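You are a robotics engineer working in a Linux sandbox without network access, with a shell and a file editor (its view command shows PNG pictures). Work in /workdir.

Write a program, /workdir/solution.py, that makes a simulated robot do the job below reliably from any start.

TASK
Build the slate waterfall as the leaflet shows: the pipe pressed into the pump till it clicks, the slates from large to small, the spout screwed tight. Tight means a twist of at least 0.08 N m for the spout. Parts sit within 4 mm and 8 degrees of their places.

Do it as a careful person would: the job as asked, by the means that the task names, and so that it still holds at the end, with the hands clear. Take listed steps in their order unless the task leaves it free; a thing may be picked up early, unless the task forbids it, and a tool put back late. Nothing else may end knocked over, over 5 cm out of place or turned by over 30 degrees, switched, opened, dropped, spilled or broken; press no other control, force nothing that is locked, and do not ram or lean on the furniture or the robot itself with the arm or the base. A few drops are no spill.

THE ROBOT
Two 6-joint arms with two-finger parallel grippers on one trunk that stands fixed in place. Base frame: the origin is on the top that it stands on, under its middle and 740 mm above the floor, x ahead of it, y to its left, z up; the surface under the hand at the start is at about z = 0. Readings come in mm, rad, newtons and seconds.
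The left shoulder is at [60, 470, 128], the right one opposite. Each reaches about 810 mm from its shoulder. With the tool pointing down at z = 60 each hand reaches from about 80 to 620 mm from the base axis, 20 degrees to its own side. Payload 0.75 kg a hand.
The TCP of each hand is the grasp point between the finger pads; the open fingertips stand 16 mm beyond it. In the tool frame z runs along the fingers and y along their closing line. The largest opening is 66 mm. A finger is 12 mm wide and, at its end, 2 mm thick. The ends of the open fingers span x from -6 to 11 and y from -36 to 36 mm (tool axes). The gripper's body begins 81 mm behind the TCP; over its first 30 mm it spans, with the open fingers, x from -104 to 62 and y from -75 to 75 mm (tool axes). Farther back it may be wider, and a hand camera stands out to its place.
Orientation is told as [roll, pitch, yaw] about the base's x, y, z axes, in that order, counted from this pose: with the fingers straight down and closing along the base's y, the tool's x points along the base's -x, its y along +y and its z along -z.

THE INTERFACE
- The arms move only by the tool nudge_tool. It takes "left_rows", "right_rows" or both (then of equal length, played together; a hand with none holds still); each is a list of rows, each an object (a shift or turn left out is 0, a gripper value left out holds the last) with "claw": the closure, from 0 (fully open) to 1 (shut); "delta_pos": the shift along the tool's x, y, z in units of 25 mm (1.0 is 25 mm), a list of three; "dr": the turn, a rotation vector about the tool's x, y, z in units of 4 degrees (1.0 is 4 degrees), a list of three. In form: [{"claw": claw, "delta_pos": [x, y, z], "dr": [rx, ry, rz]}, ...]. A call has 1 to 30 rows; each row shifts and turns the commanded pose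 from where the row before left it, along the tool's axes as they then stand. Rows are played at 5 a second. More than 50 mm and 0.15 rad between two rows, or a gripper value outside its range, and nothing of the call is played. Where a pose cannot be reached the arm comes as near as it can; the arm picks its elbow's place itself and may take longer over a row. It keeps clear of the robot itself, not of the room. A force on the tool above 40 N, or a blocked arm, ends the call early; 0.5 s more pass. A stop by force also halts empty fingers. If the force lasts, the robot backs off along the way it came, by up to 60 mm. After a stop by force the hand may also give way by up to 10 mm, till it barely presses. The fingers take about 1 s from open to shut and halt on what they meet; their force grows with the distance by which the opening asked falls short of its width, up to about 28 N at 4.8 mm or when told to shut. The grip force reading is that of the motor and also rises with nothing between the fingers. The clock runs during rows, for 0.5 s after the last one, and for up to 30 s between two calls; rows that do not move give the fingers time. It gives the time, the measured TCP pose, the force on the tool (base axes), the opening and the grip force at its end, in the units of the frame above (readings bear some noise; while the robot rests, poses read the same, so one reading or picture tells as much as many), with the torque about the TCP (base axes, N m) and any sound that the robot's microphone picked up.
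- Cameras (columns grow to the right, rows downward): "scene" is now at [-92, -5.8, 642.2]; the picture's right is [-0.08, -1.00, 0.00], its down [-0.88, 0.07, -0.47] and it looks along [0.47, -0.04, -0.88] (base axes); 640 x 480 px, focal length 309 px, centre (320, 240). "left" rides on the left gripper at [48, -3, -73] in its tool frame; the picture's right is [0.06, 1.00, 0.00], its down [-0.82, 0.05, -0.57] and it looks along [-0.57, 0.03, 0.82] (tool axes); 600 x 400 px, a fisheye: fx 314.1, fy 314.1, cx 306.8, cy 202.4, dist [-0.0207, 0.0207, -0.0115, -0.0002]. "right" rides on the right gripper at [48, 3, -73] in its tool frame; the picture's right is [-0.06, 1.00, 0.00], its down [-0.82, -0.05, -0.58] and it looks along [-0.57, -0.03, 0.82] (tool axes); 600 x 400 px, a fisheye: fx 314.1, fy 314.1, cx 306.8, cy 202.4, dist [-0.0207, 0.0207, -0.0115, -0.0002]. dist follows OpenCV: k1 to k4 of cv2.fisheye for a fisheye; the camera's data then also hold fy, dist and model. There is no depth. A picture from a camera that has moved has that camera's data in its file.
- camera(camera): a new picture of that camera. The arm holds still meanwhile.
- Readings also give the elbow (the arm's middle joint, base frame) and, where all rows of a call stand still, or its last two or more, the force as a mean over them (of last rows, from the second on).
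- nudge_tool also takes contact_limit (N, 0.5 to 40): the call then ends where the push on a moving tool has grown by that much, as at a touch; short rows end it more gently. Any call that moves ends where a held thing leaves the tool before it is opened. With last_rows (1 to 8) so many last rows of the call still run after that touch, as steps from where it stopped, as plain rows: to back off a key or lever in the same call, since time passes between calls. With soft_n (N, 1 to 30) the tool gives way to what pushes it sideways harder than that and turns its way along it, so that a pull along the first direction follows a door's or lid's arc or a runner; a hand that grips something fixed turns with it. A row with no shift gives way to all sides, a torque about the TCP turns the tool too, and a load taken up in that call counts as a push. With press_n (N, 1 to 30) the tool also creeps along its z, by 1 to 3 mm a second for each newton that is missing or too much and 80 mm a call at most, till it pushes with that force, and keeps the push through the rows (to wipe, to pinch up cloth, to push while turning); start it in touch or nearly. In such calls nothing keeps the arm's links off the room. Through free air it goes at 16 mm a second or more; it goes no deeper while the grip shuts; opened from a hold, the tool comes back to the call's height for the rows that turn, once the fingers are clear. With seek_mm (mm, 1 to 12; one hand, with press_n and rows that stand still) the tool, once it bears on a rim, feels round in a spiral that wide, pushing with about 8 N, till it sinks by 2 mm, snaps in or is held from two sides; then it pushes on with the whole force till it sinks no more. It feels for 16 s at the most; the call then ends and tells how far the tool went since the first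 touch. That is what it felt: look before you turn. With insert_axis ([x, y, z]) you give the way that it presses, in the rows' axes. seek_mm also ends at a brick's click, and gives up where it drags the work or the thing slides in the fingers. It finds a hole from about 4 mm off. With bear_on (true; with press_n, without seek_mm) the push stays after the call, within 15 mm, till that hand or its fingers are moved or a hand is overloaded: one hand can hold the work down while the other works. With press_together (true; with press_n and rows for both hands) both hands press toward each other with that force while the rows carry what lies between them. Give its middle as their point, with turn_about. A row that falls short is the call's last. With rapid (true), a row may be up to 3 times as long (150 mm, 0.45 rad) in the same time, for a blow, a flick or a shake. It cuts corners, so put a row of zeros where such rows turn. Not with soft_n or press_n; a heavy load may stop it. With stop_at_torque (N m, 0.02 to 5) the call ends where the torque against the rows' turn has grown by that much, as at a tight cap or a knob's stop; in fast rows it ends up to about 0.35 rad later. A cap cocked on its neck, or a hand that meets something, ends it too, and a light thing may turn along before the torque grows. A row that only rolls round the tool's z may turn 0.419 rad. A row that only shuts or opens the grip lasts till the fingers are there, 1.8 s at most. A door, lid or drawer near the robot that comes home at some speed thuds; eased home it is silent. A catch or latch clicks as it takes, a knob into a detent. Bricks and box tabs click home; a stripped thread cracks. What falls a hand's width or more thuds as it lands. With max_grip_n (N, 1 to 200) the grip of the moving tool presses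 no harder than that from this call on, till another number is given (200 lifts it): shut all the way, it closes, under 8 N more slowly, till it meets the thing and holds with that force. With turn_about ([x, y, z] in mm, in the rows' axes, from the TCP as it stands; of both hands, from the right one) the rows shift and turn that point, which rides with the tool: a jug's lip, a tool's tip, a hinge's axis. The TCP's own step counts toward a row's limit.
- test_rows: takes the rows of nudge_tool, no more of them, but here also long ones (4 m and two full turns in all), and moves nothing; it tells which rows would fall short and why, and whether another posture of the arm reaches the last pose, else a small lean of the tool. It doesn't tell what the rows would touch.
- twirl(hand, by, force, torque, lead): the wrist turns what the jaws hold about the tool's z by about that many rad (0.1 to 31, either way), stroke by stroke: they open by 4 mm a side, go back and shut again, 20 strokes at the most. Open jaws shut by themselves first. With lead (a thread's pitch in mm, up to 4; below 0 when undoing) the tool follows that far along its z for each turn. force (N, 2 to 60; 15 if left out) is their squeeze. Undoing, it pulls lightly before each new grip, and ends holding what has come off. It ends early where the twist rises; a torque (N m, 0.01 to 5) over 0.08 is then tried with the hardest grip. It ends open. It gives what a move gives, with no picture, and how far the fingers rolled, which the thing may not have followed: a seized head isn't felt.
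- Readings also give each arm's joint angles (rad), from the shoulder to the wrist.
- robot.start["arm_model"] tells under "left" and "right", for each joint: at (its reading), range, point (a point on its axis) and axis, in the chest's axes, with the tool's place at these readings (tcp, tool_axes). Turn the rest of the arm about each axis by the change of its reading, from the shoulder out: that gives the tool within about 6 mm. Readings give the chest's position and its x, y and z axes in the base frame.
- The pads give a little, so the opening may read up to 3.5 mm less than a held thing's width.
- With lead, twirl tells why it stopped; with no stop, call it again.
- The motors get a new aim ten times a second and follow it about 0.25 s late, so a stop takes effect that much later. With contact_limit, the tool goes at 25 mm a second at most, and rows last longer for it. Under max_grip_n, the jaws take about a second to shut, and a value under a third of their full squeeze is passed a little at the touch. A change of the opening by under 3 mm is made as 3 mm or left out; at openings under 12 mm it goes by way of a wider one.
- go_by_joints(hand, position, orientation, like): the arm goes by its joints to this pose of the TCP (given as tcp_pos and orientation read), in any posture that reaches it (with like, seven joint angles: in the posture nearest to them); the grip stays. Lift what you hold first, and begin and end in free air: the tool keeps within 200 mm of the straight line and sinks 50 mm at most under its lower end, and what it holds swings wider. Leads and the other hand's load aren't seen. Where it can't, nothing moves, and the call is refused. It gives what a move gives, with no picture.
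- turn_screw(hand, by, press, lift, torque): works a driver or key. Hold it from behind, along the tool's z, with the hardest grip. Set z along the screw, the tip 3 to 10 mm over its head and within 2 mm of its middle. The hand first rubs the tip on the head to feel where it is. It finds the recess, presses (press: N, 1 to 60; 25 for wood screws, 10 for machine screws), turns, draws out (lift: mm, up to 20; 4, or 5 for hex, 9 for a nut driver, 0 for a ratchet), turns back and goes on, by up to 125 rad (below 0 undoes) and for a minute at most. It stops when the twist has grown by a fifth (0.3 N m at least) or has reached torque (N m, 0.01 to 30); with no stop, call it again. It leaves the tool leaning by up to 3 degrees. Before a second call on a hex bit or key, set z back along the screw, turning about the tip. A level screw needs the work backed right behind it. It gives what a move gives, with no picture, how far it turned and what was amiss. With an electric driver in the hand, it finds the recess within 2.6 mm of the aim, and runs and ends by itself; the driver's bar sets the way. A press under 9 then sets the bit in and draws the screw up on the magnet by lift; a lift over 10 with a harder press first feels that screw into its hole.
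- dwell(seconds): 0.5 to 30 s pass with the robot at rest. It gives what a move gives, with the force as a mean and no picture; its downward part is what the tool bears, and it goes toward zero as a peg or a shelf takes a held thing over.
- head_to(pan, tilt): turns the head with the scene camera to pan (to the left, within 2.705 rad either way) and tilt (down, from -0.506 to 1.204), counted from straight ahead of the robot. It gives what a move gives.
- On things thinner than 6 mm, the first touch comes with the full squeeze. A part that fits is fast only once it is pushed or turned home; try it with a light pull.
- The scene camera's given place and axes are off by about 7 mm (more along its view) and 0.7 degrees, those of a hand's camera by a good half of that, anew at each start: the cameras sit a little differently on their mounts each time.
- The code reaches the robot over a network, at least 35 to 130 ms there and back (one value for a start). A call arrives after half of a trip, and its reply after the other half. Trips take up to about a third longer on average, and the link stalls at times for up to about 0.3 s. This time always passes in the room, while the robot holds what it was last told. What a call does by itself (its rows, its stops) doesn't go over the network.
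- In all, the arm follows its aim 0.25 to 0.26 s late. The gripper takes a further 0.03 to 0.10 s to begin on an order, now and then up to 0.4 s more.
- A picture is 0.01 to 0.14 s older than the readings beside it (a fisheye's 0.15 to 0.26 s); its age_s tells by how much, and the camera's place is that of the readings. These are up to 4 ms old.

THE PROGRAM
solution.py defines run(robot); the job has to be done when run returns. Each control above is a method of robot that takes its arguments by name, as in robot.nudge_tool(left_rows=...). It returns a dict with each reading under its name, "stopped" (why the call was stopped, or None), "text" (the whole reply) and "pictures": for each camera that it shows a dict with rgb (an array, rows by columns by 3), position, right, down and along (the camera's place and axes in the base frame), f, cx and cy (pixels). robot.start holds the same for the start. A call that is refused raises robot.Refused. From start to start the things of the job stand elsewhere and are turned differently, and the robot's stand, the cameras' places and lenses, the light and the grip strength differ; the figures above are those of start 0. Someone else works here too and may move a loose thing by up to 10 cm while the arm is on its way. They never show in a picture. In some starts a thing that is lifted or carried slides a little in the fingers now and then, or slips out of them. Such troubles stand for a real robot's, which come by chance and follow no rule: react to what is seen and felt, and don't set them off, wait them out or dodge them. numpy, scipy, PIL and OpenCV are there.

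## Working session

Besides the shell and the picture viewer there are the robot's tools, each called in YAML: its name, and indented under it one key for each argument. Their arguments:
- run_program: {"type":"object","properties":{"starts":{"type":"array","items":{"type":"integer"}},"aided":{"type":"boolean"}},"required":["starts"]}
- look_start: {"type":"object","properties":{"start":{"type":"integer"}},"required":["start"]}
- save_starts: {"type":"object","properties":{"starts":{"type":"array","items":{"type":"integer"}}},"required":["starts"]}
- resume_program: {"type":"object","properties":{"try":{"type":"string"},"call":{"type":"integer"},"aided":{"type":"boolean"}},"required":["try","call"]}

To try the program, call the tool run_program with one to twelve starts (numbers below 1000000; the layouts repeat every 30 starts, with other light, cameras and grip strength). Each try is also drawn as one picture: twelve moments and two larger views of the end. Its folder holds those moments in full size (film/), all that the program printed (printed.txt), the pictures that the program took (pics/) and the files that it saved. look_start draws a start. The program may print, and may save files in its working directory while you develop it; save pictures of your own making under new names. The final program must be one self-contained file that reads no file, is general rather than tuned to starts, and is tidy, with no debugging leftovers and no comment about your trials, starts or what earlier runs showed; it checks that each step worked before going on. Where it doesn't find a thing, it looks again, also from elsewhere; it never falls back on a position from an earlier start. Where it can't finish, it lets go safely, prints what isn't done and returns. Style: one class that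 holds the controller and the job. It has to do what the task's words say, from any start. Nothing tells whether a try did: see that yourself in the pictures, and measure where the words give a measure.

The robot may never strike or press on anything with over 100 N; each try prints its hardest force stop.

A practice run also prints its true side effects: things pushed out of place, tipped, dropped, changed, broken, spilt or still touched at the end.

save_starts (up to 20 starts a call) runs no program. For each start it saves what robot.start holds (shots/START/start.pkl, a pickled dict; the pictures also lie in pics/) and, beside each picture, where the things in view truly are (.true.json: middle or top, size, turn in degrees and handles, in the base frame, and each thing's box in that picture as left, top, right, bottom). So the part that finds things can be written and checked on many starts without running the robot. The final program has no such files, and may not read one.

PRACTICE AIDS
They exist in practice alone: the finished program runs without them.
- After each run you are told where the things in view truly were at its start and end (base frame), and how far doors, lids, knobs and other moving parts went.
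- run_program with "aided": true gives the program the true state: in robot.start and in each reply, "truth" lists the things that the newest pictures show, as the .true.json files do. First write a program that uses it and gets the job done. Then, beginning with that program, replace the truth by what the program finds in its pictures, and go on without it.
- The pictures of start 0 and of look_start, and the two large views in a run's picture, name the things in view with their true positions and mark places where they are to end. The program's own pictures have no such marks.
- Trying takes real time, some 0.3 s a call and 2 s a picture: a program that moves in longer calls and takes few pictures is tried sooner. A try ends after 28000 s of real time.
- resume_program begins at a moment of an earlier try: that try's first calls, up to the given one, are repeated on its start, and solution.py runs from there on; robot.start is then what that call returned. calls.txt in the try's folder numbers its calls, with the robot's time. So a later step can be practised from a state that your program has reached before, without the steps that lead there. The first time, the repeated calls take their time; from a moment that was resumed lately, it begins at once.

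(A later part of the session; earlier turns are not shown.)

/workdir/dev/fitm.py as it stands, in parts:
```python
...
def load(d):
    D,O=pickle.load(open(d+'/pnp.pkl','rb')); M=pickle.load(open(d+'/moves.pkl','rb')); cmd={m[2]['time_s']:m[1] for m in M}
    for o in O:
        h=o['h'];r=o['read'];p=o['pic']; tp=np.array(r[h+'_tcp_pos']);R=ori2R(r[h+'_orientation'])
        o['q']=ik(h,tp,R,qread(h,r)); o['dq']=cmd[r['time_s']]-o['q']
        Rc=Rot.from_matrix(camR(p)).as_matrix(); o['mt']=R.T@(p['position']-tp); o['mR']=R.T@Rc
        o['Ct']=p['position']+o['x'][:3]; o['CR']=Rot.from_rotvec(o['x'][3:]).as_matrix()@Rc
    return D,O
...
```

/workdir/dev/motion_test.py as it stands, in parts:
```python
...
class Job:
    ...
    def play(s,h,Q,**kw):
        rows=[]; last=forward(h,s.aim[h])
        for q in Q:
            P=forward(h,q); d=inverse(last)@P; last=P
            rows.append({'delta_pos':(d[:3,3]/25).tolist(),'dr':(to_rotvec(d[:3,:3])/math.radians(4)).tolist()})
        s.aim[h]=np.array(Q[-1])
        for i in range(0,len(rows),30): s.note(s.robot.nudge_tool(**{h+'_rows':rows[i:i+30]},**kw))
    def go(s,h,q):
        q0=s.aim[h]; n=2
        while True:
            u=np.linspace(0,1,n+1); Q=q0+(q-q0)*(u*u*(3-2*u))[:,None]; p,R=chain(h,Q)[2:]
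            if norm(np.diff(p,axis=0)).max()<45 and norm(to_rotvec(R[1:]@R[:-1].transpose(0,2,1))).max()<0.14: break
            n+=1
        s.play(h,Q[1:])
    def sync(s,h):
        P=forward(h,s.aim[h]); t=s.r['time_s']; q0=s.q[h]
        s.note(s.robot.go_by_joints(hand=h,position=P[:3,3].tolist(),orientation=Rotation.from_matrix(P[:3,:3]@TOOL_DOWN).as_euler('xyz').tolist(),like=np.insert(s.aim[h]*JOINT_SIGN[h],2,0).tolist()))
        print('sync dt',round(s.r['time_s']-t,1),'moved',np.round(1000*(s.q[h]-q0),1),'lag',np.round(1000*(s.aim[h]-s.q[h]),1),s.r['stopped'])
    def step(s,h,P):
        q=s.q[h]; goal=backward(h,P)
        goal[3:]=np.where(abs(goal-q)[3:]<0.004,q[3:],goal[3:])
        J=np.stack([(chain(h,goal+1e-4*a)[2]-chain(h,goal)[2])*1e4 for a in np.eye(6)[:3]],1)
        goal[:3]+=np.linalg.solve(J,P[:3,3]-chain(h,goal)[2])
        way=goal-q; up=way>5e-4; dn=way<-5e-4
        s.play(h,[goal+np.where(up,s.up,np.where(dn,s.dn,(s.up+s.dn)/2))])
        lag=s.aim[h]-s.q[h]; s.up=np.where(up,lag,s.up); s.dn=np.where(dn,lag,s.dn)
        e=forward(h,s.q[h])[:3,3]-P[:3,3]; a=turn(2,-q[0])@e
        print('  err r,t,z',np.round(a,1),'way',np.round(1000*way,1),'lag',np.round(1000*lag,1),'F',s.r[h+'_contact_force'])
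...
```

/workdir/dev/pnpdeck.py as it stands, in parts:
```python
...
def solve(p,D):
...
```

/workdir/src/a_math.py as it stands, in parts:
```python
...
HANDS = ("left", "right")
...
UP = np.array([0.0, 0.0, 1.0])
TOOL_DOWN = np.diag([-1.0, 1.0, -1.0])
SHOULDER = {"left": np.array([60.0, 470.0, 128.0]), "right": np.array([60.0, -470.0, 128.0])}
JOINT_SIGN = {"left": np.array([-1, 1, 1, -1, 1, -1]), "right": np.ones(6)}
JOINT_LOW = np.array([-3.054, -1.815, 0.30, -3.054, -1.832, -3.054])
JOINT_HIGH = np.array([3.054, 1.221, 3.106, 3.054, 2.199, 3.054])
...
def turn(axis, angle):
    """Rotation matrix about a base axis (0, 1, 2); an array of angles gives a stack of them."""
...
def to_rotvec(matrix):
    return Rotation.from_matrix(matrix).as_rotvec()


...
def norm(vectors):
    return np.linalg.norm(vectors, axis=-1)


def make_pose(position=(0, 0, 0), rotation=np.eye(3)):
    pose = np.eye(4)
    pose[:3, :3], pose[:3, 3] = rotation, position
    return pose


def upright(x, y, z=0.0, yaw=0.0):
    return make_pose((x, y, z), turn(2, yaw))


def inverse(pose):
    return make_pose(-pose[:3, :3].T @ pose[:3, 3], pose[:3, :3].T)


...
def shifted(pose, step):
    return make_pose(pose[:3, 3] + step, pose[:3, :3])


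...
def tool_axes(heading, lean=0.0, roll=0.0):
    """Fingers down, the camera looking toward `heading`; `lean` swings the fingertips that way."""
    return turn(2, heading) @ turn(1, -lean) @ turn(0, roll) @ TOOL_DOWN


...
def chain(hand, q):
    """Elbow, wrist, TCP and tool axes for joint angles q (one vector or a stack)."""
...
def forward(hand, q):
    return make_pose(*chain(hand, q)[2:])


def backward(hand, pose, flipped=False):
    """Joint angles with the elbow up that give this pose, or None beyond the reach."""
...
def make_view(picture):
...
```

run_program:
  starts: [1]

```text
start 1: the program ran to its end; ended at 78 s after 77 calls; force stops 0; side effects: none; picture: runs/012_start1/film.png
truly, at the start (base frame, mm): waterfall basin middle [310.0, 139.0, 28.0], turned -90.0 degrees; cordless pump middle [447.0, 311.0, 17.0], turned 174.0 degrees; filter jacket middle [196.0, 343.0, 13.0], turned -169.0 degrees; basin deck middle [438.0, 532.0, 11.0], turned 5.0 degrees; largest slate middle [104.0, 143.0, 5.0], turned -57.0 degrees; spacer middle [327.0, -284.0, 7.0], turned -16.0 degrees; large slate middle [550.0, -127.0, 5.0], turned -92.0 degrees; spacer middle [280.0, -36.0, 7.0], turned -157.0 degrees; middle slate middle [33.0, -156.0, 5.0], turned -132.0 degrees; spacer middle [461.0, 141.0, 7.0], turned 38.0 degrees; small slate middle [450.0, -200.0, 5.0], turned 178.0 degrees; spacer middle [103.0, 35.0, 7.0], turned -63.0 degrees; smallest slate middle [454.0, 88.0, 5.0], turned -180.0 degrees; plant cup middle [352.0, -42.0, 33.0], turned -48.0 degrees; plant cup middle [500.0, -269.0, 33.0], turned 146.0 degrees; riser pipe middle [242.0, 485.0, 84.0], turned -124.0 degrees
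truly, at the end (base frame, mm): waterfall basin middle [310.0, 139.0, 28.0], turned -90.0 degrees; cordless pump middle [447.0, 311.0, 17.0], turned 174.0 degrees; filter jacket middle [196.0, 343.0, 13.0], turned -169.0 degrees; basin deck middle [438.0, 532.0, 11.0], turned 5.0 degrees; largest slate middle [104.0, 143.0, 5.0], turned -57.0 degrees; spacer middle [327.0, -284.0, 7.0], turned -16.0 degrees; large slate middle [550.0, -127.0, 5.0], turned -92.0 degrees; spacer middle [280.0, -36.0, 7.0], turned -157.0 degrees; middle slate middle [33.0, -156.0, 5.0], turned -132.0 degrees; spacer middle [461.0, 141.0, 7.0], turned 38.0 degrees; small slate middle [450.0, -200.0, 5.0], turned 178.0 degrees; spacer middle [103.0, 35.0, 7.0], turned -63.0 degrees; smallest slate middle [454.0, 88.0, 5.0], turned -180.0 degrees; plant cup middle [352.0, -42.0, 33.0], turned -48.0 degrees; plant cup middle [500.0, -269.0, 33.0], turned 146.0 degrees; riser pipe middle [242.0, 485.0, 84.0], turned -124.0 degrees
  0. ] lag [ -5.6 -27.9  -3.9  -0.4  -1.2  -1.3] F [5.5, -6.0, 2.5]
  err r,t,z [ 0.5 -0.8 -8.1] way [ 1.2  9.3  4.   0.  -4.6  5.7] lag [  8.7   0.  -11.4  -3.2   3.4  12.6] F [-0.9, 1.1, 0.2]
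  err r,t,z [0.6 0.5 0.5] way [  1.7 -13.3  10.8   0.  -12.5   8.1] lag [  7.6 -30.   -6.6   0.2   0.9   5.1] F [4.0, -7.2, 2.5]
  err r,t,z [-1.   0.1  0.8] way [ -1.   -2.8  19.3   0.  -16.1  -5.2] lag [ -6.3 -24.2 -12.9   1.1   3.8 -13.8] F [4.8, -5.3, 2.1]
  err r,t,z [ 0.6 -1.  -0.7] way [-0.2  5.4  4.4  0.  -7.1 -4. ] lag [  3.5  -1.6 -12.8  -1.6   6.7  -4.7] F [0.5, -1.0, 2.7]
  err r,t,z [ 0.4 -1.   0.8] way [ 4.1 -1.9 10.9 -4.7 -7.2 10.8] lag [  7.6 -26.5  -7.2  -3.8   2.5   8.1] F [3.7, -6.8, 1.8]
  err r,t,z [-0.   0.9 -1.1] way [ -0.   -2.5  15.9   5.  -14.1   4.8] lag [  1.  -27.3  -9.    3.9   4.    6.5] F [3.4, -6.8, 2.2]
  err r,t,z [-0.4 -0.1  0.4] way [  0.3  -0.6  31.2  -5.8 -31.2   4.1] lag [  0.3 -25.8 -10.   -2.5   3.3   2.1] F [3.9, -5.7, 1.4]
  err r,t,z [ 0.1 -0.1 -1.4] way [ -0.2   2.9  30.2   0.  -32.8   0. ] lag [  1.4  -2.3 -13.5  -0.9   7.4  -0.6] F [1.7, -1.0, 2.1]
target 5 lag [ -1.5 -10.2   6.4   3.6  -5.9  -4.4]
sync dt 0.8 moved [ 0.9 -0.5  7.8  0.5 -4.4 -0.2] lag [-2.4 -9.7 -1.4  3.1 -1.5 -4.2] None
  err r,t,z [-1.5 -0.4 -4.9] way [ -0.7  -4.8  13.3   0.  -21.2  -4.2] lag [ -6.1 -17.8   2.1   0.5  -2.9  -9.8] F [2.9, -0.2, 1.5]
  err r,t,z [-1.   0.2  0.3] way [  1.2  -0.5   4.4   0.  -13.6   0. ] lag [  6.4 -17.4   2.5  -0.2  -8.4   0.4] F [2.7, -1.3, 1.3]
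  err r,t,z [ 1.1 -1.  -6.6] way [ -0.7   6.1  14.5   0.  -25.2   0. ] lag [-3.5 -4.7 -0.1  0.1  0.3  3.2] F [0.9, -0.5, 1.8]
  err r,t,z [-0.9  0.1 -1.3] way [  2.7 -11.7   8.7   0.   -7.7   0. ] lag [  5.6 -19.4  -2.2   0.8  -1.3  -1.7] F [4.3, -3.1, 0.9]
  err r,t,z [0.2 1.7 1.7] way [ -2.8   2.2   6.8   4.4 -14.7   0. ] lag [-7.3 -3.4  2.2  6.9 -6.7 -1.9] F [0.8, -0.4, 1.7]
  err r,t,z [ 0.1 -1.  -0.6] way [ -5.    4.6  11.    0.  -15.2   0. ] lag [-2.6 -4.   0.7 -4.2 -3.9  1.8] F [0.5, 0.8, 1.5]
  err r,t,z [ 0.1 -1.9 -0.7] way [ 5.8  2.8  5.1 -5.2 -7.1  4.6] lag [ 5.9 -5.3 -0.1  0.6 -2.2  2. ] F [0.9, -0.9, 1.9]
  err r,t,z [0.4 1.1 0.4] way [ 0.4  2.1  5.5  9.6 -8.1 -6. ] lag [ 1.3 -4.4  0.2  2.  -0.6 -9.5] F [0.4, -1.1, 1.4]
  err r,t,z [-0.2  1.1 -0.4] way [ -0.4  13.1  20.9  -4.9 -31.2   0. ] lag [ 0.6 -7.1  2.2 -3.4 -4.4 -2.6] F [1.5, 0.6, 2.6]
  err r,t,z [0.2 0.4 0.2] way [ -1.1  10.5  21.5  -4.1 -36.5   0. ] lag [-2.1 -7.1  2.8 -6.7 -4.6 -1.3] F [0.9, -0.6, 2.7]
```

```bash
cd /workdir; cut -c1-150 runs/012_start1/printed.txt | head -58
```

```text
target 0 lag [ -3.7 -31.6  29.3  -7.5 -14.   -2.3]
  err r,t,z [ 1.6 -0.8 -8. ] way [ -3.7 -37.2  58.8  -7.5 -37.8   0. ] lag [ -4.2 -26.1   7.6 -11.5  -4.6  -1.3] F [5.5, -7.6, 3.1]
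  err r,t,z [ 0.2 -0.5  0.6] way [  1.7 -18.9  23.6   0.  -18.8   0. ] lag [  9.1 -25.8   9.1  -3.9  -4.6  -0. ] F [4.4, -8.2, 2.9]
  err r,t,z [ 0.2 -0.6 -0.1] way [  3.1  -3.7  28.2  -5.1 -22.7   0. ] lag [ 10.4 -24.9   7.5 -11.6  -1.8  -0. ] F [4.5, -8.3, 2.3]
  err r,t,z [0.2 1.5 0.5] way [  1.3  -2.   19.7   0.  -15.7   0. ] lag [  8.4 -27.   12.5  -4.2  -5.8  -0.6] F [3.8, -7.1, 2.7]
  err r,t,z [ 0.3  1.  -0.3] way [ -3.2  -4.   21.5   0.  -18.6  -4.3] lag [ -5.5 -30.3  16.6  -3.2  -9.   -3.5] F [4.3, -6.9, 2.4]
  err r,t,z [-0.7 -0.  -0.5] way [  0.   -4.5  16.2  -4.9 -13.9   4.5] lag [  1.5 -28.7  12.4 -11.5  -8.4  12.1] F [4.1, -7.5, 2.2]
  err r,t,z [ 0.2 -0.2  1.2] way [  0.1   0.4   7.7   0.  -10.1   4.1] lag [ 2.1 -6.3 13.1 -1.5 -7.2  0.6] F [0.9, -1.7, 2.4]
  err r,t,z [ 1.3  1.3 -6.5] way [  0.5   1.1  12.3   0.   -9.4 -11.5] lag [ 7.5 -1.3 12.5 -5.7 -4.5 -2.6] F [0.7, -0.6, 2.5]
  err r,t,z [-0.8 -0.7  1. ] way [ -0.8 -15.6  36.4  -4.5 -32.    0. ] lag [ -4.9 -28.9  16.2  -9.3 -11.8  -0.2] F [5.2, -8.0, 2.6]
  err r,t,z [-0.4  2.3  0.9] way [  1.5  -1.1  38.3   0.  -41.2   0. ] lag [  2.7 -27.3  16.7  -0.3 -13.8  -1.4] F [4.2, -6.8, 1.9]
target 1 lag [ -2.  -18.1   5.6  -5.5 -11.9   0.8]
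sync dt 1.0 moved [  0.7  -2.5  14.4  -4.3 -10.1   1.3] lag [ -2.7 -15.5  -8.8  -1.2  -1.8  -0.5] None
  err r,t,z [  0.2  -0.7 -11.2] way [ -3.1 -15.   10.5   0.  -21.6   0. ] lag [ -4.4 -27.7   1.3  -3.1  -4.8   2.5] F [3.7, -4.4, 1.5]
  err r,t,z [-0.2  0.1 -1.8] way [  1.5 -14.8   8.1   0.  -15.6   0. ] lag [  6.9 -30.5   0.4  -0.3  -6.3  -1.3] F [2.4, -5.8, 2.0]
  err r,t,z [-0.2  0.6  0. ] way [ -0.1  -1.5  17.4   0.  -21.1   0. ] lag [  0.3 -28.7  -2.5  -0.8  -3.4   1. ] F [3.2, -6.3, 1.6]
  err r,t,z [ 3.9 -3.  -8.5] way [  0.4   3.2  12.   -4.4 -13.4   0. ] lag [  3.1 -13.2   6.9   3.5  -4.   -1.2] F [-1.8, -1.1, 1.0]
  err r,t,z [ 0.7  2.9 -4.1] way [  1.9 -23.9  21.1  12.7 -13.6   0. ] lag [  2.4 -38.5   8.9   4.6  -6.3  -1.4] F [2.7, -5.7, 1.1]
  err r,t,z [-1.2  2.9  1.3] way [ -4.5  -8.7  10.6  -4.2 -12.1   0. ] lag [ -9.1 -31.9   3.5  -0.5  -3.7  -1.9] F [3.6, -4.5, 1.0]
  err r,t,z [-0.2 -0.3 -0.3] way [-6.1  7.8  3.2  0.  -7.1 -6. ] lag [ -8.  -15.5   7.    1.2 -10.1  -6.9] F [-0.6, 1.3, 1.9]
  err r,t,z [-0.8 -0.7 -1.6] way [  2.5  -1.1  11.9  -4.6 -16.1   0. ] lag [  1.6 -31.7   2.2   5.8  -8.2  -6.1] F [2.7, -4.6, 1.1]
  err r,t,z [-0.4 -0.2  3.3] way [ -0.7   5.2  22.4   6.9 -30.3  -6.9] lag [ -5.1  -9.5   3.6  -2.3 -10.   -2.2] F [1.0, -0.5, 1.6]
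  err r,t,z [-0.2 -0.3  1.5] way [  2.9  12.   27.5  -6.3 -33.8   0. ] lag [ 5.1 -4.9  0.9 -2.4 -6.3  4.7] F [0.6, 0.2, 2.5]
target 2 lag [ -5.4 -39.7  -1.5   4.7  -1.2  -0.6]
  err r,t,z [  1.8  -0.4 -18.2] way [ -5.4 -43.5  24.9   5.7 -23.1  -5.9] lag [ -4.5 -38.1  -1.2   3.6  -2.2  -1.2] F [4.5, -7.6, 2.6]
  err r,t,z [-0.5 -2.6  0.5] way [  2.5 -29.2  12.   -4.4 -14.6   0. ] lag [  8.1 -37.5   1.5   1.8  -7.6   3.6] F [2.4, -7.3, 1.2]
  err r,t,z [-0.4  0.5  0.9] way [  1.1  -1.9  26.9  12.  -26.4   0. ] lag [  5.9 -32.4  -4.1   6.8  -2.1   5.2] F [3.3, -8.7, 2.3]
  err r,t,z [-0.9  1.6 -9.3] way [ -2.2   3.5  13.7   4.2 -11.7  -6.1] lag [ -5.8   4.1 -19.8   1.4   4.   -1.2] F [1.4, -0.6, 2.4]
  err r,t,z [-2.3  0.7  2.7] way [-1.3 -8.9 -0.7 -4.5 -7.4  0. ] lag [ -6.4 -24.7 -15.2   0.2  -1.7   4.7] F [3.8, -7.2, 2.6]
  err r,t,z [ 1.5 -0.1 -0.7] way [ -1.    7.1   7.9   0.  -15.9  -4.7] lag [ -6.6   1.1 -18.1   1.6   3.3  -6.2] F [-0.4, 0.7, 0.7]
  err r,t,z [ 0.4 -0.7  1.3] way [ 0.4 -3.5 12.3  0.  -4.9 -7.6] lag [  0.5 -25.3 -12.9   2.7   0.4  -4.6] F [4.2, -8.0, 2.8]
  err r,t,z [0.1 0.  0.4] way [  1.7  -1.   15.5   0.  -12.8   0. ] lag [  4.5 -24.3 -13.    4.6   1.9   0.8] F [3.1, -7.8, 1.9]
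  err r,t,z [-0.9 -0.  -0.8] way [ -2.5   0.8  34.    9.6 -31.  -10.4] lag [ -7.7   2.7 -17.1   4.9   2.   -3.5] F [0.5, -1.8, 2.0]
  err r,t,z [ 0.4 -0.3  0.2] way [ -1.1   2.6  27.5   6.4 -31.5  -7.4] lag [ -7.8   0.4 -12.3   7.2  -1.4  -2.2] F [1.5, -1.0, 3.1]
target 3 lag [16.5 -9.4  4.9 -1.1 -5.9 10.7]
sync dt 0.8 moved [ 5.1  0.5  7.1  0.1 -3.4 -0. ] lag [ 11.4 -10.   -2.1  -1.2  -2.5  10.8] None
  err r,t,z [-2.4 -0.7 -4.3] way [ 12.2  -3.9  12.2   0.  -22.3   4.2] lag [  8.6 -15.    1.3   0.8  -6.5   9.4] F [0.5, -3.9, 1.2]
  err r,t,z [-0.5  1.7 -5.4] way [  0.8   3.5   3.7   5.1 -17.4  -5.3] lag [  4.6  -2.5  -1.4   6.4  -5.3 -10.9] F [0.9, 0.7, 1.7]
  err r,t,z [ 0.8 -0.2 -0.5] way [ -3.7  -7.6  11.2   0.  -18.7  -9.8] lag [ -6.  -19.9   2.1  -1.9  -7.1  -7.9] F [2.4, -4.3, 1.1]
  err r,t,z [-0.7 -1.4 -0.7] way [  2.1   1.2  14.5   0.  -18.4   0. ] lag [ 6.7  0.1 -2.6  2.6 -3.6  1.8] F [-0.2, -0.8, 1.6]
  err r,t,z [ 0.4  0.5 -0.3] way [ 0.8  7.8  4.5  8.7 -9.7 -6.6] lag [  2.9   0.2  -3.4  10.3   1.3 -13.2] F [0.0, 0.8, 1.8]
  err r,t,z [-0.6  1.5 -1.1] way [-3.8  4.1  5.8  5.7 -5.1 -9. ] lag [ -9.8  -1.9  -5.    8.5   1.7 -10.1] F [1.1, -0.5, 1.2]
  err r,t,z [ 1.1 -0.9  0. ] way [-3.8  1.9  4.8  0.  -9.6  0. ] lag [-8.  -5.8 -0.3  1.9 -0.1  0.7] F [-0.3, -1.3, 1.7]
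  err r,t,z [ 0.2 -0.8  1. ] way [  1.8   0.2  11.1   4.  -11.9   0. ] lag [  5.4 -12.    2.4   8.9  -4.2  -2.5] F [0.1, -1.6, 1.8]
  err r,t,z [-0.2  0.5 -0.2] way [  2.5  15.5  23.3   7.1 -37.5 -18.3] lag [ 5.5 -5.4  0.5  5.  -2.5 -5.6] F [0.4, -1.3, 1.9]
  err r,t,z [0.2 0.1 0. ] way [  1.8  16.3  17.2   0.  -32.   -9. ] lag [ 3.1 -7.7  4.1  3.1 -6.1 -8.2] F [0.2, 0.3, 1.9]
target 4 lag [  5.9 -34.6   8.6   0.3 -10.6   6.6]
  err r,t,z [  1.5   0.8 -12.1] way [  6.  -37.7  33.6   0.  -32.1  10.3] lag [  5.6 -39.2  15.1  -0.5 -17.4   7.5] F [3.4, -7.7, 2.1]
  err r,t,z [-1.1 -0.6 -0.4] way [ -1.6 -29.8  27.1   0.  -29.5   0. ] lag [ -5.6 -27.9  -3.9  -0.4  -1.2  -1.3] F [5.5, -6.0, 2.5]
  err r,t,z [ 0.5 -0.8 -8.1] way [ 1.2  9.3  4.   0.  -4.6  5.7] lag [  8.7   0.  -11.4  -3.2   3.4  12.6] F [-0.9, 1.1, 0.2]
  err r,t,z [0.6 0.5 0.5] way [  1.7 -13.3  10.8   0.  -12.5   8.1] lag [  7.6 -30.   -6.6   0.2   0.9   5.1] F [4.0, -7.2, 2.5]
  err r,t,z [-1.   0.1  0.8] way [ -1.   -2.8  19.3   0.  -16.1  -5.2] lag [ -6.3 -24.2 -12.9   1.1   3.8 -13.8] F [4.8, -5.3, 2.1]
  err r,t,z [ 0.6 -1.  -0.7] way [-0.2  5.4  4.4  0.  -7.1 -4. ] lag [  3.5  -1.6 -12.8  -1.6   6.7  -4.7] F [0.5, -1.0, 2.7]
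  err r,t,z [ 0.4 -1.   0.8] way [ 4.1 -1.9 10.9 -4.7 -7.2 10.8] lag [  7.6 -26.5  -7.2  -3.8   2.5   8.1] F [3.7, -6.8, 1.8]
  err r,t,z [-0.   0.9 -1.1] way [ -0.   -2.5  15.9   5.  -14.1   4.8] lag [  1.  -27.3  -9.    3.9   4.    6.5] F [3.4, -6.8, 2.2]
  err r,t,z [-0.4 -0.1  0.4] way [  0.3  -0.6  31.2  -5.8 -31.2   4.1] lag [  0.3 -25.8 -10.   -2.5   3.3   2.1] F [3.9, -5.7, 1.4]
  err r,t,z [ 0.1 -0.1 -1.4] way [ -0.2   2.9  30.2   0.  -32.8   0. ] lag [  1.4  -2.3 -13.5  -0.9   7.4  -0.6] F [1.7, -1.0, 2.1]
target 5 lag [ -1.5 -10.2   6.4   3.6  -5.9  -4.4]
```

```bash
cd /workdir; python3 - <<'E'
s=open('dev/motion_test.py').read()
a=s.index('    def step(')
s=s[:a]+'''    def step(s,h,P,var):
        q=s.q[h]; nom=backward(h,P); goal=nom.copy(); lag=s.aim[h]-q
        goal[3:]-=lag[3:]
        J=np.stack([(chain(h,goal+1e-4*a)[2]-chain(h,goal)[2])*1e4 for a in np.eye(6)],1)
        goal[:3]+=np.linalg.solve(J[:,:3],P[:3,3]-chain(h,goal)[2])
        way=(goal-q)[:3]; thr=np.array([4e-4,1e-3,1e-3]) if var==0 else np.array([6e-4,2.5e-3,1e-3])
        up=way>thr; dn=way<-thr
        if var>0 and not (up[1] or dn[1]):
            rad=turn(2,q[0])[:,0]; d=goal[1]-q[1]; goal[1]=q[1]
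            x=np.linalg.solve(np.array([[rad@J[:,2],rad@J[:,4]],[1,1]]),[rad@J[:,1]*d,d]) if var==2 and abs(rad@J[:,2]-rad@J[:,4])>80 else [rad@J[:,1]*d/(rad@J[:,2]),0]
            goal[2]+=x[0]; nom[4]+=x[1]; way=(goal-q)[:3]; up=way>thr; dn=way<-thr
        hold=np.clip(lag[:3],s.dn*.75+s.up*.25,s.dn*.25+s.up*.75)
        s.play(h,[np.r_[goal[:3]+np.where(up,s.up,np.where(dn,s.dn,hold)),nom[3:]]])
        lag=(s.aim[h]-s.q[h])[:3]; s.up=np.where(up,lag,s.up); s.dn=np.where(dn,lag,s.dn)
        e=forward(h,s.q[h])[:3,3]-P[:3,3]; a=turn(2,-q[0])@e
        print('  err r,t,z',np.round(a,1),'way',np.round(1000*way,1),'lag',np.round(1000*(s.aim[h]-s.q[h]),1),'F',s.r[h+'_contact_force'])
        return a
def run(robot):
    s=Job(robot); rng=np.random.default_rng(1)
    s.go('right',backward('right',make_pose((250,-490,300),tool_axes(0))))
    h='left'; E={}
    for var in (0,1,2):
      for k,(p,hd,lean) in enumerate([((300,60,200),-1.0,0),((300,60,200),-1.0,.45),((330,0,200),-0.5,.4),((250,200,120),0,.3),((300,60,200),-2,0.2),((380,330,120),1,0)]):
        P=make_pose(p,tool_axes(hd,lean)); s.go(h,backward(h,shifted(P,100*UP))); s.go(h,backward(h,shifted(P,50*UP))); s.sync(h)
        print('target',k,'lag',np.round(1000*(s.aim[h]-s.q[h]),1))
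        reach=norm(P[:2,3]-SHOULDER[h][:2])/500
        s.up=np.array([5,-3,3])*1e-3; s.dn=np.array([-5,-25*reach,-3])*1e-3
        E.setdefault(var,[]).append([s.step(h,shifted(P,z*UP),var) for z in (30,22,15,9,4,0,0,0,-5,-15,-30,-45)])
    for var in E:
        a=np.array(E[var]); print(var); print(np.round(np.sqrt((a**2).mean(0)).T,1))
'''
open('dev/motion_test.py','w').write(s)
E
cat src/a_math.py dev/motion_test.py > solution.py; echo 'np.set_printoptions(linewidth=200,suppress=True)' >> solution.py
```

```text
(no output)
```

run_program:
  starts: [1]

```text
start 1: the program ran to its end; ended at 269 s after 274 calls; force stops 0; side effects: none; picture: runs/013_start1/film.png
truly, at the start (base frame, mm): waterfall basin middle [310.0, 139.0, 28.0], turned -90.0 degrees; cordless pump middle [447.0, 311.0, 17.0], turned 174.0 degrees; filter jacket middle [196.0, 343.0, 13.0], turned -169.0 degrees; basin deck middle [438.0, 532.0, 11.0], turned 5.0 degrees; largest slate middle [104.0, 143.0, 5.0], turned -57.0 degrees; spacer middle [327.0, -284.0, 7.0], turned -16.0 degrees; large slate middle [550.0, -127.0, 5.0], turned -92.0 degrees; spacer middle [280.0, -36.0, 7.0], turned -157.0 degrees; middle slate middle [33.0, -156.0, 5.0], turned -132.0 degrees; spacer middle [461.0, 141.0, 7.0], turned 38.0 degrees; small slate middle [450.0, -200.0, 5.0], turned 178.0 degrees; spacer middle [103.0, 35.0, 7.0], turned -63.0 degrees; smallest slate middle [454.0, 88.0, 5.0], turned -180.0 degrees; plant cup middle [352.0, -42.0, 33.0], turned -48.0 degrees; plant cup middle [500.0, -269.0, 33.0], turned 146.0 degrees; riser pipe middle [242.0, 485.0, 84.0], turned -124.0 degrees
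truly, at the end (base frame, mm): waterfall basin middle [310.0, 139.0, 28.0], turned -90.0 degrees; cordless pump middle [447.0, 311.0, 17.0], turned 174.0 degrees; filter jacket middle [196.0, 343.0, 13.0], turned -169.0 degrees; basin deck middle [438.0, 532.0, 11.0], turned 5.0 degrees; largest slate middle [104.0, 143.0, 5.0], turned -57.0 degrees; spacer middle [327.0, -284.0, 7.0], turned -16.0 degrees; large slate middle [550.0, -127.0, 5.0], turned -92.0 degrees; spacer middle [280.0, -36.0, 7.0], turned -157.0 degrees; middle slate middle [33.0, -156.0, 5.0], turned -132.0 degrees; spacer middle [461.0, 141.0, 7.0], turned 38.0 degrees; small slate middle [450.0, -200.0, 5.0], turned 178.0 degrees; spacer middle [103.0, 35.0, 7.0], turned -63.0 degrees; smallest slate middle [454.0, 88.0, 5.0], turned -180.0 degrees; plant cup middle [352.0, -42.0, 33.0], turned -48.0 degrees; plant cup middle [500.0, -269.0, 33.0], turned 146.0 degrees; riser pipe middle [242.0, 485.0, 84.0], turned -124.0 degrees
.2 -6.1] way [ 1.   6.5 -5.9] lag [ 5.7 -1.9 -8.5 -0.5 -2.4 -0. ] F [-0.9, -0.7, 1.4]
  err r,t,z [-2.5  1.2 -4.4] way [ -0.5  -4.4 -12.6] lag [  1.6 -26.2 -21.1  -2.5  -2.9  -0.4] F [0.6, -0.6, -2.5]
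  err r,t,z [1.6 1.1 1.7] way [-2.5  0.   3.7] lag [ -5.8 -18.9 -15.   -3.    1.1   3.2] F [1.8, -2.6, 0.3]
  err r,t,z [2.4 0.4 4.3] way [-2.3  0.  39.5] lag [ -6.9 -21.5   3.6  -2.7  -7.2   8. ] F [3.5, -2.5, 2.7]
  err r,t,z [ 0.6  0.2 -3.2] way [-0.9  4.5 56.7] lag [-7.2 -6.7  0.3 -2.8 -1.5 -3.6] F [0.5, -0.1, 1.9]
  err r,t,z [-0.8  0.3 -2.1] way [-0.4  0.  42.8] lag [ -3.5 -14.6   1.6  -5.9  -7.2   6.4] F [1.2, -2.0, 1.3]
sync dt 0.8 moved [-0.5  1.5  0.9 -0.  -2.4 -0.6] lag [ 8.  -4.3 -1.4 -0.8  0.7 -0.8] None
target 5 lag [ 8.  -4.3 -1.4 -0.8  0.7 -0.8]
  err r,t,z [-0.6 -1.6 -1.6] way [ 7.6 10.3 49.7] lag [ 9.5 -6.   1.  -0.8  0.1  0.2] F [0.1, -0.9, 2.0]
  err r,t,z [-0.   1.8 -0.9] way [ 4.5  4.6 16.6] lag [ 2.8 -7.6 -0.2  1.9  1.5 -1.8] F [0.6, -0.9, 2.7]
  err r,t,z [-0.2 -1.2  0.4] way [-5.3  4.4 15.9] lag [-0.4 -8.5  2.3 -0.3 -3.4  1.7] F [0.7, 0.3, 1.5]
  err r,t,z [ 0.1 -0.9  0.5] way [ 3.4  8.  12.6] lag [ 5.5 -7.6  3.  -0.3 -4.  -0. ] F [-0.8, -0.2, 1.9]
  err r,t,z [-0.3  0.1 -0.8] way [ 2.7  6.7 11.2] lag [ 4.8 -4.3 -3.9  0.3  5.1  1.4] F [0.7, -1.2, 1.8]
  err r,t,z [-0.1  0.1 -0.1] way [-0.3  3.   7.7] lag [ 3.2 -4.3 -4.2  0.7  5.   1.3] F [0.5, -0.4, 1.9]
  err r,t,z [-0.3  0.1 -0.2] way [-0.1  0.  -0.5] lag [ 3.1 -8.5 -3.7  0.3  3.3  1.4] F [-0.4, -0.4, 0.9]
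  err r,t,z [-1.2  0.1 -0.2] way [-0.3  0.  -0.8] lag [ 2.  -8.1 -5.2  1.8 -1.   0.1] F [-1.6, 0.2, 0.2]
  err r,t,z [1.3 0.2 0.8] way [-0.3  8.7  6.3] lag [ 2.  -5.  -0.4  0.5 -0.2  0.8] F [0.0, -0.6, 1.9]
  err r,t,z [ 0.2  0.3 -0.2] way [-0.7 11.6 24.3] lag [-1.2 -8.3  2.9  0.4 -4.3  0.8] F [0.8, 1.0, 1.6]
  err r,t,z [-0.3 -0.3 -0.1] way [-0.9 19.9 28.8] lag [-0.5 -7.7  1.9  0.4 -4.2  2.3] F [0.4, -0.2, 1.7]
  err r,t,z [ 0.8 -0.2 -0.2] way [ 0.7 23.8 24.8] lag [  5.5 -10.6   4.9   0.4  -5.    2.2] F [0.6, -1.2, 2.6]
0
[[1.3 0.6 0.5 0.4 0.4 0.9 1.5 1.2 1.2 0.6 0.9 0.4]
 [1.3 1.1 0.8 0.6 0.6 0.5 0.5 0.7 0.8 0.7 1.5 0.8]
 [4.2 1.  2.  0.9 2.1 1.9 2.1 2.6 2.2 0.9 1.7 1.9]]
1
[[1.  0.5 0.5 0.4 0.5 0.6 0.6 1.3 1.3 0.8 1.2 0.9]
 [0.4 0.5 0.6 0.6 0.7 0.6 0.8 0.6 0.4 0.7 0.9 0.8]
 [3.9 1.  0.8 1.8 1.7 2.  1.7 1.1 2.  2.5 1.2 1.4]]
2
[[1.5 0.4 0.5 0.5 0.4 1.2 1.  1.2 2.2 1.5 0.6 0.5]
 [0.9 0.9 0.7 0.7 0.5 0.5 0.5 0.5 0.8 0.7 0.5 0.2]
 [3.9 0.6 0.9 1.9 2.1 0.7 2.6 2.3 1.5 2.1 1.9 1.1]]
```

```bash
cd /workdir; cat > src/f_space.py <<'E'
# ---------------------------------------------------------------- free space
# The arms are rows of balls (x, y, z, radius); everything else is a box, rounded by some radius.

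FINGER_BALLS = np.array([(-3.5, 1, 14, 2), (3.5, 1, 14, 2), (0, 2, 6, 6), (0, 4, -6, 8), (0, 7, -22, 12),
                         (0, 10, -42, 17), (0, 12, -62, 22)], float)
HAND_BALLS = np.array([(1, y, -102, 25) for y in (-54, -27, 0, 27, 54)] +
                      [(51, 0, -78, 16), (38, 0, -100, 14), (-82, 0, -128, 30), (-48, 0, -145, 22),
                       (0, 0, -145, 34), (0, 0, -195, 38)], float)


def make_box(pose, size, rounding=0.0):
    """A box that stands on the origin of `pose`."""
    return np.r_[inverse(pose @ upright(0, 0, size[2] / 2))[:3].ravel(), np.array(size) / 2 - rounding, rounding]


def make_post(x, y, diameter, top, bottom=0.0):
    rounding = 0.3 * min(diameter, top - bottom)
    return make_box(upright(x, y, bottom), (diameter, diameter, top - bottom), rounding)


def hand_balls(opening):
    finger = FINGER_BALLS + (0, opening / 2, 0, 0)
    return np.vstack([finger, finger * (1, -1, 1, 1), HAND_BALLS])


def arm_balls(hand, q, balls):
    """The balls of a whole arm (hand's `balls` first) for a stack of true joint vectors."""
    elbow, wrist, tcp, axes = chain(hand, np.atleast_2d(q))
    forearm = wrist[:, None] + (elbow - wrist)[:, None] * np.linspace(0.15, 1, 6)[:, None]
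    centres = np.concatenate([tcp[:, None] + np.einsum("nij,kj->nki", axes, balls[:, :3]), forearm], 1)
    return centres, np.r_[balls[:, 3], [38] * 6]


def gaps(centres, radii, boxes):
    """For each ball, its distance from the nearest box."""
    least = np.full(centres.shape[:-1], 1e3)
    for box in boxes:
        frame = box[:12].reshape(3, 4)
        beyond = np.abs(centres @ frame[:, :3].T + frame[:, 3]) - box[12:15]
        least = np.minimum(least, norm(np.maximum(beyond, 0)) + np.minimum(beyond.max(-1), 0) - box[15])
    return least - radii


E
cat > dev/collect.py <<'E'
import pickle
class Job:
    def __init__(s, robot):
        s.robot=robot; s.q={}; s.note(robot.start); s.aim={h:s.q[h].copy() for h in HANDS}; s.log=[]; s.T={}
    def note(s,r):
        s.r=r
        for h in HANDS: s.q[h]=backward(h,make_pose(r[h+'_tcp_pos'],Rotation.from_euler('xyz',r[h+'_orientation']).as_matrix()@TOOL_DOWN))
    def play(s,h,Q,claw=None,**kw):
        rows=[]; last=forward(h,s.aim[h])
        for q in Q:
            P=forward(h,q); d=inverse(last)@P; last=P
            rows.append({'delta_pos':(d[:3,3]/25).tolist(),'dr':(to_rotvec(d[:3,:3])/math.radians(4)).tolist()})
            if claw is not None: rows[-1]['claw']=claw
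        s.aim[h]=np.array(Q[-1])
        for i in range(0,len(rows),30): s.note(s.robot.nudge_tool(**{h+'_rows':rows[i:i+30]},**kw))
    def go(s,h,q):
        q0=s.aim[h]; n=2
        while True:
            u=np.linspace(0,1,n+1); Q=q0+(q-q0)*(u*u*(3-2*u))[:,None]; p,R=chain(h,Q)[2:]
            if norm(np.diff(p,axis=0)).max()<45 and norm(to_rotvec(R[1:]@R[:-1].transpose(0,2,1))).max()<0.14: break
            n+=1
        s.play(h,list(Q[1:])+[q,q])
    def sync(s,h):
        P=forward(h,s.aim[h])
        s.note(s.robot.go_by_joints(hand=h,position=P[:3,3].tolist(),orientation=Rotation.from_matrix(P[:3,:3]@TOOL_DOWN).as_euler('xyz').tolist(),like=np.insert(s.aim[h]*JOINT_SIGN[h],2,0).tolist()))
    def pic(s,c,tag=''):
        r=dict(s.robot.camera(camera=c)); r['read']={k:v for k,v in s.r.items() if k not in('text','truth')}; r['tag']=tag; s.log.append(r)
        for t in r.get('truth',[]): s.T[(t['name'],tuple(t['centre']))]=t
    def gap(s,h,Q):
        c,r=arm_balls(h,Q,hand_balls(66)); return np.minimum(gaps(c,r,s.boxes),c[...,2]-r).min(1)
    def safe(s,h,q):
        if q is None or (q<JOINT_LOW+.05).any() or (q>JOINT_HIGH-.05).any() or q[4]<.25 or s.gap(h,q)[0]<28: return False
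        rng=np.random.default_rng(0); u=np.linspace(0,1,25)[:,None]; a=s.aim[h]
        for k in range(60):
            m=(a+q)/2+(k>0)*(rng.normal(size=6)*.2+[0,-.3,0,0,0,0])
            if (m<JOINT_LOW+.05).any() or (m>JOINT_HIGH-.05).any() or m[4]<.25 or m[2]<.4: continue
            if s.gap(h,np.vstack([a+(m-a)*u,m+(q-m)*u])).min()>24:
                if k: s.go(h,m)
                s.go(h,q); return True
        return False
    def view(s,h,p,az,el,d,tag):
        az+=math.atan2(*(p-SHOULDER[h])[1::-1]); R=tool_axes(az,math.radians(55-el)); M=s.M[h]
        cam=p-d*(R@M[:3,2]); ok=s.safe(h,backward(h,make_pose(cam-R@M[:3,3],R)))
        if ok: s.pic(h,tag)
        return ok
def run(robot):
    s=Job(robot); s.M={h:inverse(forward(h,s.q[h]))@make_view(robot.start['pictures'][h]).pose for h in HANDS}
    park={h:backward(h,make_pose((250,490*(1 if h=='left' else -1),300),tool_axes(0))) for h in HANDS}
    for h in HANDS: s.go(h,park[h])
    for pan in(-.4,.05,.5): s.note(robot.head_to(pan=pan,tilt=1.0)); s.pic('scene')
    T=list(s.T.values()); s.boxes=[make_box(upright(t['centre'][0],t['centre'][1],0,math.radians(t['yaw'])),(t['size'][0],t['size'][1],t['foot_top_z'][1])) for t in T]
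    s.boxes+=[make_box(upright(600,0,0),(240,1600,300)),make_post(0,0,110,700),make_post(60,470,200,200),make_post(60,-470,200,200),make_box(upright(300,-800,0),(600,400,100))]
    for h in HANDS:
        b=np.array([t for t in T if t['name']=='waterfall basin'][0]['centre'],float); n=0
        for az,el,d in((0,60,330),(0,85,300),(-1,65,300),(1,65,300),(0,45,300),(-2,70,280),(2,70,280),(0,70,400),(.5,40,380),(-.5,40,380),(-1.5,50,250),(1.5,50,250)):
            n+=s.view(h,b,az,el,d,'waterfall basin')
        print(h,'basin',n); s.sync(h)
        s.view(h,b,0,55,260,'fingers')
        for claw in(.25,.5,.75,1): s.play(h,[s.aim[h]]*8,claw); s.pic(h,'fingers')
        s.play(h,[s.aim[h]]*6,0); ns=0
        for t in sorted(T,key=lambda t:t['centre'][1]):
            p=np.array(t['centre'],float)
            if t['name']=='waterfall basin' or (p[1]>0)!=(h=='left') or p[0]>440: continue
            if t['name']=='spacer':
                ns+=1
                if ns>1: continue
            n=0; d=230 if 'deck' in t['name'] else 170
            for pp in([p*(1,1,0)+z*UP for z in(25,150)] if 'pipe' in t['name'] else [p]):
              for az,el in((0,88),(-1.2,60),(-.6,38),(0,30),(.6,38),(1.2,60),(2.3,70)): n+=s.view(h,pp,az,el,d,t['name']) or s.view(h,pp,az,el,d+40,t['name'])
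            print(t['name'],n); s.sync(h)
        s.safe(h,park[h])
    pickle.dump(s.log,open('log.pkl','wb'))
E
cat src/a_math.py src/f_space.py dev/collect.py > solution.py; python3 - <<'E'
import json,glob
for s in range(30):
    for f in glob.glob(f'/workdir/shots/{s}/pics/*.true.json'):
        T=json.load(open(f)); T=T if isinstance(T,list) else T.get('things',T)
        for t in T:
            if 'spout' in t['name']: print(s,f[-20:],t)
E
```

```text
(no output)
```

```bash
cd /workdir; python3 - <<'E'
s=open('dev/collect.py').read()
s=s.replace("T=list(s.T.values()); ","T=list(s.T.values())\n    if any(t['centre'][:2]==[178,9] for t in T): T.append(dict(name='spout',centre=[336,-222,15],yaw=0,size=[25,25,30],foot_top_z=[0,30]))\n    ")
open('dev/collect.py','w').write(s)
E
cat src/a_math.py src/f_space.py dev/collect.py > solution.py
```

```text
(no output)
```

run_program:
  starts: [0,30,20,21]
  aided: true

```text
start 0: the program ran to its end; ended at 371 s after 195 calls; force stops 0; side effects: none; picture: runs/014_start0/film.png
truly, at the start (base frame, mm): waterfall basin middle [178.0, 9.0, 28.0], turned 2.0 degrees; cordless pump middle [396.0, 75.0, 17.0], turned -100.0 degrees; filter jacket middle [35.0, 168.0, 13.0], turned -119.0 degrees; basin deck middle [334.0, 295.0, 11.0], turned -90.0 degrees; largest slate middle [189.0, -203.0, 5.0], turned -84.0 degrees; spacer middle [347.0, -129.0, 7.0], turned -92.0 degrees; large slate middle [414.0, -182.0, 5.0], turned -84.0 degrees; spacer middle [355.0, -453.0, 7.0], turned 47.0 degrees; middle slate middle [386.0, -47.0, 5.0], turned 47.0 degrees; spacer middle [357.0, -303.0, 7.0], turned -123.0 degrees; small slate middle [31.0, -131.0, 5.0], turned -117.0 degrees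; spacer middle [438.0, -363.0, 7.0], turned -86.0 degrees; smallest slate middle [276.0, -313.0, 5.0], turned 160.0 degrees; plant cup middle [161.0, -342.0, 33.0], turned -166.0 degrees; plant cup middle [349.0, -509.0, 33.0], turned -8.0 degrees; riser pipe middle [158.0, 322.0, 84.0], turned -101.0 degrees
truly, at the end (base frame, mm): waterfall basin middle [178.0, 9.0, 28.0], turned 2.0 degrees; cordless pump middle [396.0, 75.0, 17.0], turned -100.0 degrees; filter jacket middle [35.0, 168.0, 13.0], turned -119.0 degrees; basin deck middle [334.0, 295.0, 11.0], turned -90.0 degrees; largest slate middle [189.0, -203.0, 5.0], turned -84.0 degrees; spacer middle [347.0, -129.0, 7.0], turned -92.0 degrees; large slate middle [414.0, -182.0, 5.0], turned -84.0 degrees; spacer middle [355.0, -453.0, 7.0], turned 47.0 degrees; middle slate middle [386.0, -47.0, 5.0], turned 47.0 degrees; spacer middle [357.0, -303.0, 7.0], turned -123.0 degrees; small slate middle [31.0, -131.0, 5.0], turned -117.0 degrees; spacer middle [438.0, -363.0, 7.0], turned -86.0 degrees; smallest slate middle [276.0, -313.0, 5.0], turned 160.0 degrees; plant cup middle [161.0, -342.0, 33.0], turned -166.0 degrees; plant cup middle [349.0, -509.0, 33.0], turned -8.0 degrees; riser pipe middle [158.0, 322.0, 84.0], turned -101.0 degrees
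left basin 8
cordless pump 2
filter jacket 6
basin deck 4
riser pipe 5
right basin 8
plant cup 4
spacer 4
plant cup 2
smallest slate 4
spout 6
largest slate 5
large slate 2
small slate 4
middle slate 1

start 30: the program ran to its end; ended at 371 s after 195 calls; force stops 0; side effects: none; picture: runs/014_start30/film.png
truly, at the start (base frame, mm): waterfall basin middle [178.0, 9.0, 28.0], turned 2.0 degrees; cordless pump middle [396.0, 75.0, 17.0], turned -100.0 degrees; filter jacket middle [35.0, 168.0, 13.0], turned -119.0 degrees; basin deck middle [334.0, 295.0, 11.0], turned -90.0 degrees; largest slate middle [189.0, -203.0, 5.0], turned -84.0 degrees; spacer middle [347.0, -129.0, 7.0], turned -92.0 degrees; large slate middle [414.0, -182.0, 5.0], turned -84.0 degrees; spacer middle [355.0, -453.0, 7.0], turned 47.0 degrees; middle slate middle [386.0, -47.0, 5.0], turned 47.0 degrees; spacer middle [357.0, -303.0, 7.0], turned -123.0 degrees; small slate middle [31.0, -131.0, 5.0], turned -117.0 degrees; spacer middle [438.0, -363.0, 7.0], turned -86.0 degrees; smallest slate middle [276.0, -313.0, 5.0], turned 160.0 degrees; plant cup middle [161.0, -342.0, 33.0], turned -166.0 degrees; plant cup middle [349.0, -509.0, 33.0], turned -8.0 degrees; riser pipe middle [158.0, 322.0, 84.0], turned -101.0 degrees
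truly, at the end (base frame, mm): waterfall basin middle [178.0, 9.0, 28.0], turned 2.0 degrees; cordless pump middle [396.0, 75.0, 17.0], turned -100.0 degrees; filter jacket middle [35.0, 168.0, 13.0], turned -119.0 degrees; basin deck middle [334.0, 295.0, 11.0], turned -90.0 degrees; largest slate middle [189.0, -203.0, 5.0], turned -84.0 degrees; spacer middle [347.0, -129.0, 7.0], turned -92.0 degrees; large slate middle [414.0, -182.0, 5.0], turned -84.0 degrees; spacer middle [355.0, -453.0, 7.0], turned 47.0 degrees; middle slate middle [386.0, -47.0, 5.0], turned 47.0 degrees; spacer middle [357.0, -303.0, 7.0], turned -123.0 degrees; small slate middle [31.0, -131.0, 5.0], turned -117.0 degrees; spacer middle [438.0, -363.0, 7.0], turned -86.0 degrees; smallest slate middle [276.0, -313.0, 5.0], turned 160.0 degrees; plant cup middle [161.0, -342.0, 33.0], turned -166.0 degrees; plant cup middle [349.0, -509.0, 33.0], turned -8.0 degrees; riser pipe middle [158.0, 322.0, 84.0], turned -101.0 degrees
left basin 8
cordless pump 2
filter jacket 6
basin deck 4
riser pipe 5
right basin 8
plant cup 4
spacer 4
plant cup 2
smallest slate 4
spout 6
largest slate 5
large slate 2
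small slate 4
middle slate 1

start 20: the program ran to its end; ended at 383 s after 185 calls; force stops 0; side effects: none; picture: runs/014_start20/film.png
truly, at the start (base frame, mm): waterfall basin middle [270.0, -2.0, 28.0], turned -88.0 degrees; cordless pump middle [391.0, 26.0, 17.0], turned 176.0 degrees; filter jacket middle [138.0, 207.0, 13.0], turned 40.0 degrees; basin deck middle [357.0, 244.0, 11.0], turned -93.0 degrees; largest slate middle [107.0, -10.0, 5.0], turned 73.0 degrees; spacer middle [522.0, -357.0, 7.0], turned -100.0 degrees; large slate middle [376.0, -188.0, 5.0], turned 28.0 degrees; spacer middle [192.0, -248.0, 7.0], turned 91.0 degrees; middle slate middle [262.0, -191.0, 5.0], turned -85.0 degrees; spacer middle [385.0, -59.0, 7.0], turned -85.0 degrees; small slate middle [204.0, -319.0, 5.0], turned 152.0 degrees; spacer middle [225.0, -432.0, 7.0], turned 162.0 degrees; smallest slate middle [400.0, -311.0, 5.0], turned -116.0 degrees; plant cup middle [72.0, -256.0, 33.0], turned 68.0 degrees; plant cup middle [322.0, -384.0, 33.0], turned -146.0 degrees; riser pipe middle [222.0, 330.0, 84.0], turned -64.0 degrees
truly, at the end (base frame, mm): waterfall basin middle [232.0, 14.0, 28.0], turned -89.0 degrees; cordless pump middle [391.0, 26.0, 17.0], turned 176.0 degrees; filter jacket middle [138.0, 207.0, 13.0], turned 40.0 degrees; basin deck middle [357.0, 244.0, 11.0], turned -93.0 degrees; largest slate middle [107.0, -10.0, 5.0], turned 73.0 degrees; spacer middle [522.0, -357.0, 7.0], turned -100.0 degrees; large slate middle [376.0, -188.0, 5.0], turned 28.0 degrees; spacer middle [192.0, -248.0, 7.0], turned 91.0 degrees; middle slate middle [262.0, -191.0, 5.0], turned -85.0 degrees; spacer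 middle [385.0, -59.0, 7.0], turned -85.0 degrees; small slate middle [204.0, -319.0, 5.0], turned 152.0 degrees; spacer middle [225.0, -432.0, 7.0], turned 162.0 degrees; smallest slate middle [400.0, -311.0, 5.0], turned -116.0 degrees; plant cup middle [72.0, -256.0, 33.0], turned 68.0 degrees; plant cup middle [322.0, -384.0, 33.0], turned -146.0 degrees; riser pipe middle [222.0, 330.0, 84.0], turned -64.0 degrees
left basin 9
cordless pump 1
filter jacket 5
basin deck 4
riser pipe 9
right basin 9
spacer 1
plant cup 5
small slate 2
smallest slate 1
plant cup 4
middle slate 6
large slate 5
largest slate 1

start 21: the program ran to its end; ended at 301 s after 166 calls; force stops 0; side effects: none; picture: runs/014_start21/film.png
truly, at the start (base frame, mm): waterfall basin middle [272.0, 67.0, 28.0], turned -92.0 degrees; cordless pump middle [415.0, 110.0, 17.0], turned -34.0 degrees; filter jacket middle [90.0, 226.0, 13.0], turned 134.0 degrees; basin deck middle [375.0, 317.0, 11.0], turned -89.0 degrees; largest slate middle [248.0, -156.0, 5.0], turned -69.0 degrees; spacer middle [199.0, -253.0, 7.0], turned -81.0 degrees; large slate middle [377.0, -183.0, 5.0], turned -36.0 degrees; spacer middle [93.0, -139.0, 7.0], turned 22.0 degrees; middle slate middle [106.0, 59.0, 5.0], turned -155.0 degrees; spacer middle [380.0, -100.0, 7.0], turned 24.0 degrees; small slate middle [559.0, -289.0, 5.0], turned -16.0 degrees; spacer middle [182.0, -342.0, 7.0], turned -128.0 degrees; smallest slate middle [375.0, -378.0, 5.0], turned 152.0 degrees; plant cup middle [160.0, -140.0, 33.0], turned 98.0 degrees; plant cup middle [542.0, -442.0, 33.0], turned 16.0 degrees; riser pipe middle [222.0, 294.0, 84.0], turned -91.0 degrees
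truly, at the end (base frame, mm): waterfall basin middle [272.0, 67.0, 28.0], turned -92.0 degrees; cordless pump middle [415.0, 110.0, 17.0], turned -34.0 degrees; filter jacket middle [90.0, 226.0, 13.0], turned 134.0 degrees; basin deck middle [375.0, 317.0, 11.0], turned -89.0 degrees; largest slate middle [248.0, -156.0, 5.0], turned -69.0 degrees; spacer middle [199.0, -253.0, 7.0], turned -81.0 degrees; large slate middle [377.0, -183.0, 5.0], turned -36.0 degrees; spacer middle [93.0, -139.0, 7.0], turned 22.0 degrees; middle slate middle [106.0, 59.0, 5.0], turned -155.0 degrees; spacer middle [380.0, -100.0, 7.0], turned 24.0 degrees; small slate middle [559.0, -289.0, 5.0], turned -16.0 degrees; spacer middle [182.0, -342.0, 7.0], turned -128.0 degrees; smallest slate middle [375.0, -378.0, 5.0], turned 152.0 degrees; plant cup middle [160.0, -140.0, 33.0], turned 98.0 degrees; plant cup middle [542.0, -442.0, 33.0], turned 16.0 degrees; riser pipe middle [222.0, 294.0, 84.0], turned -91.0 degrees
left basin 10
middle slate 1
cordless pump 0
filter jacket 4
riser pipe 10
basin deck 2
right basin 3
smallest slate 5
spacer 2
large slate 4
largest slate 6
plant cup 7
```

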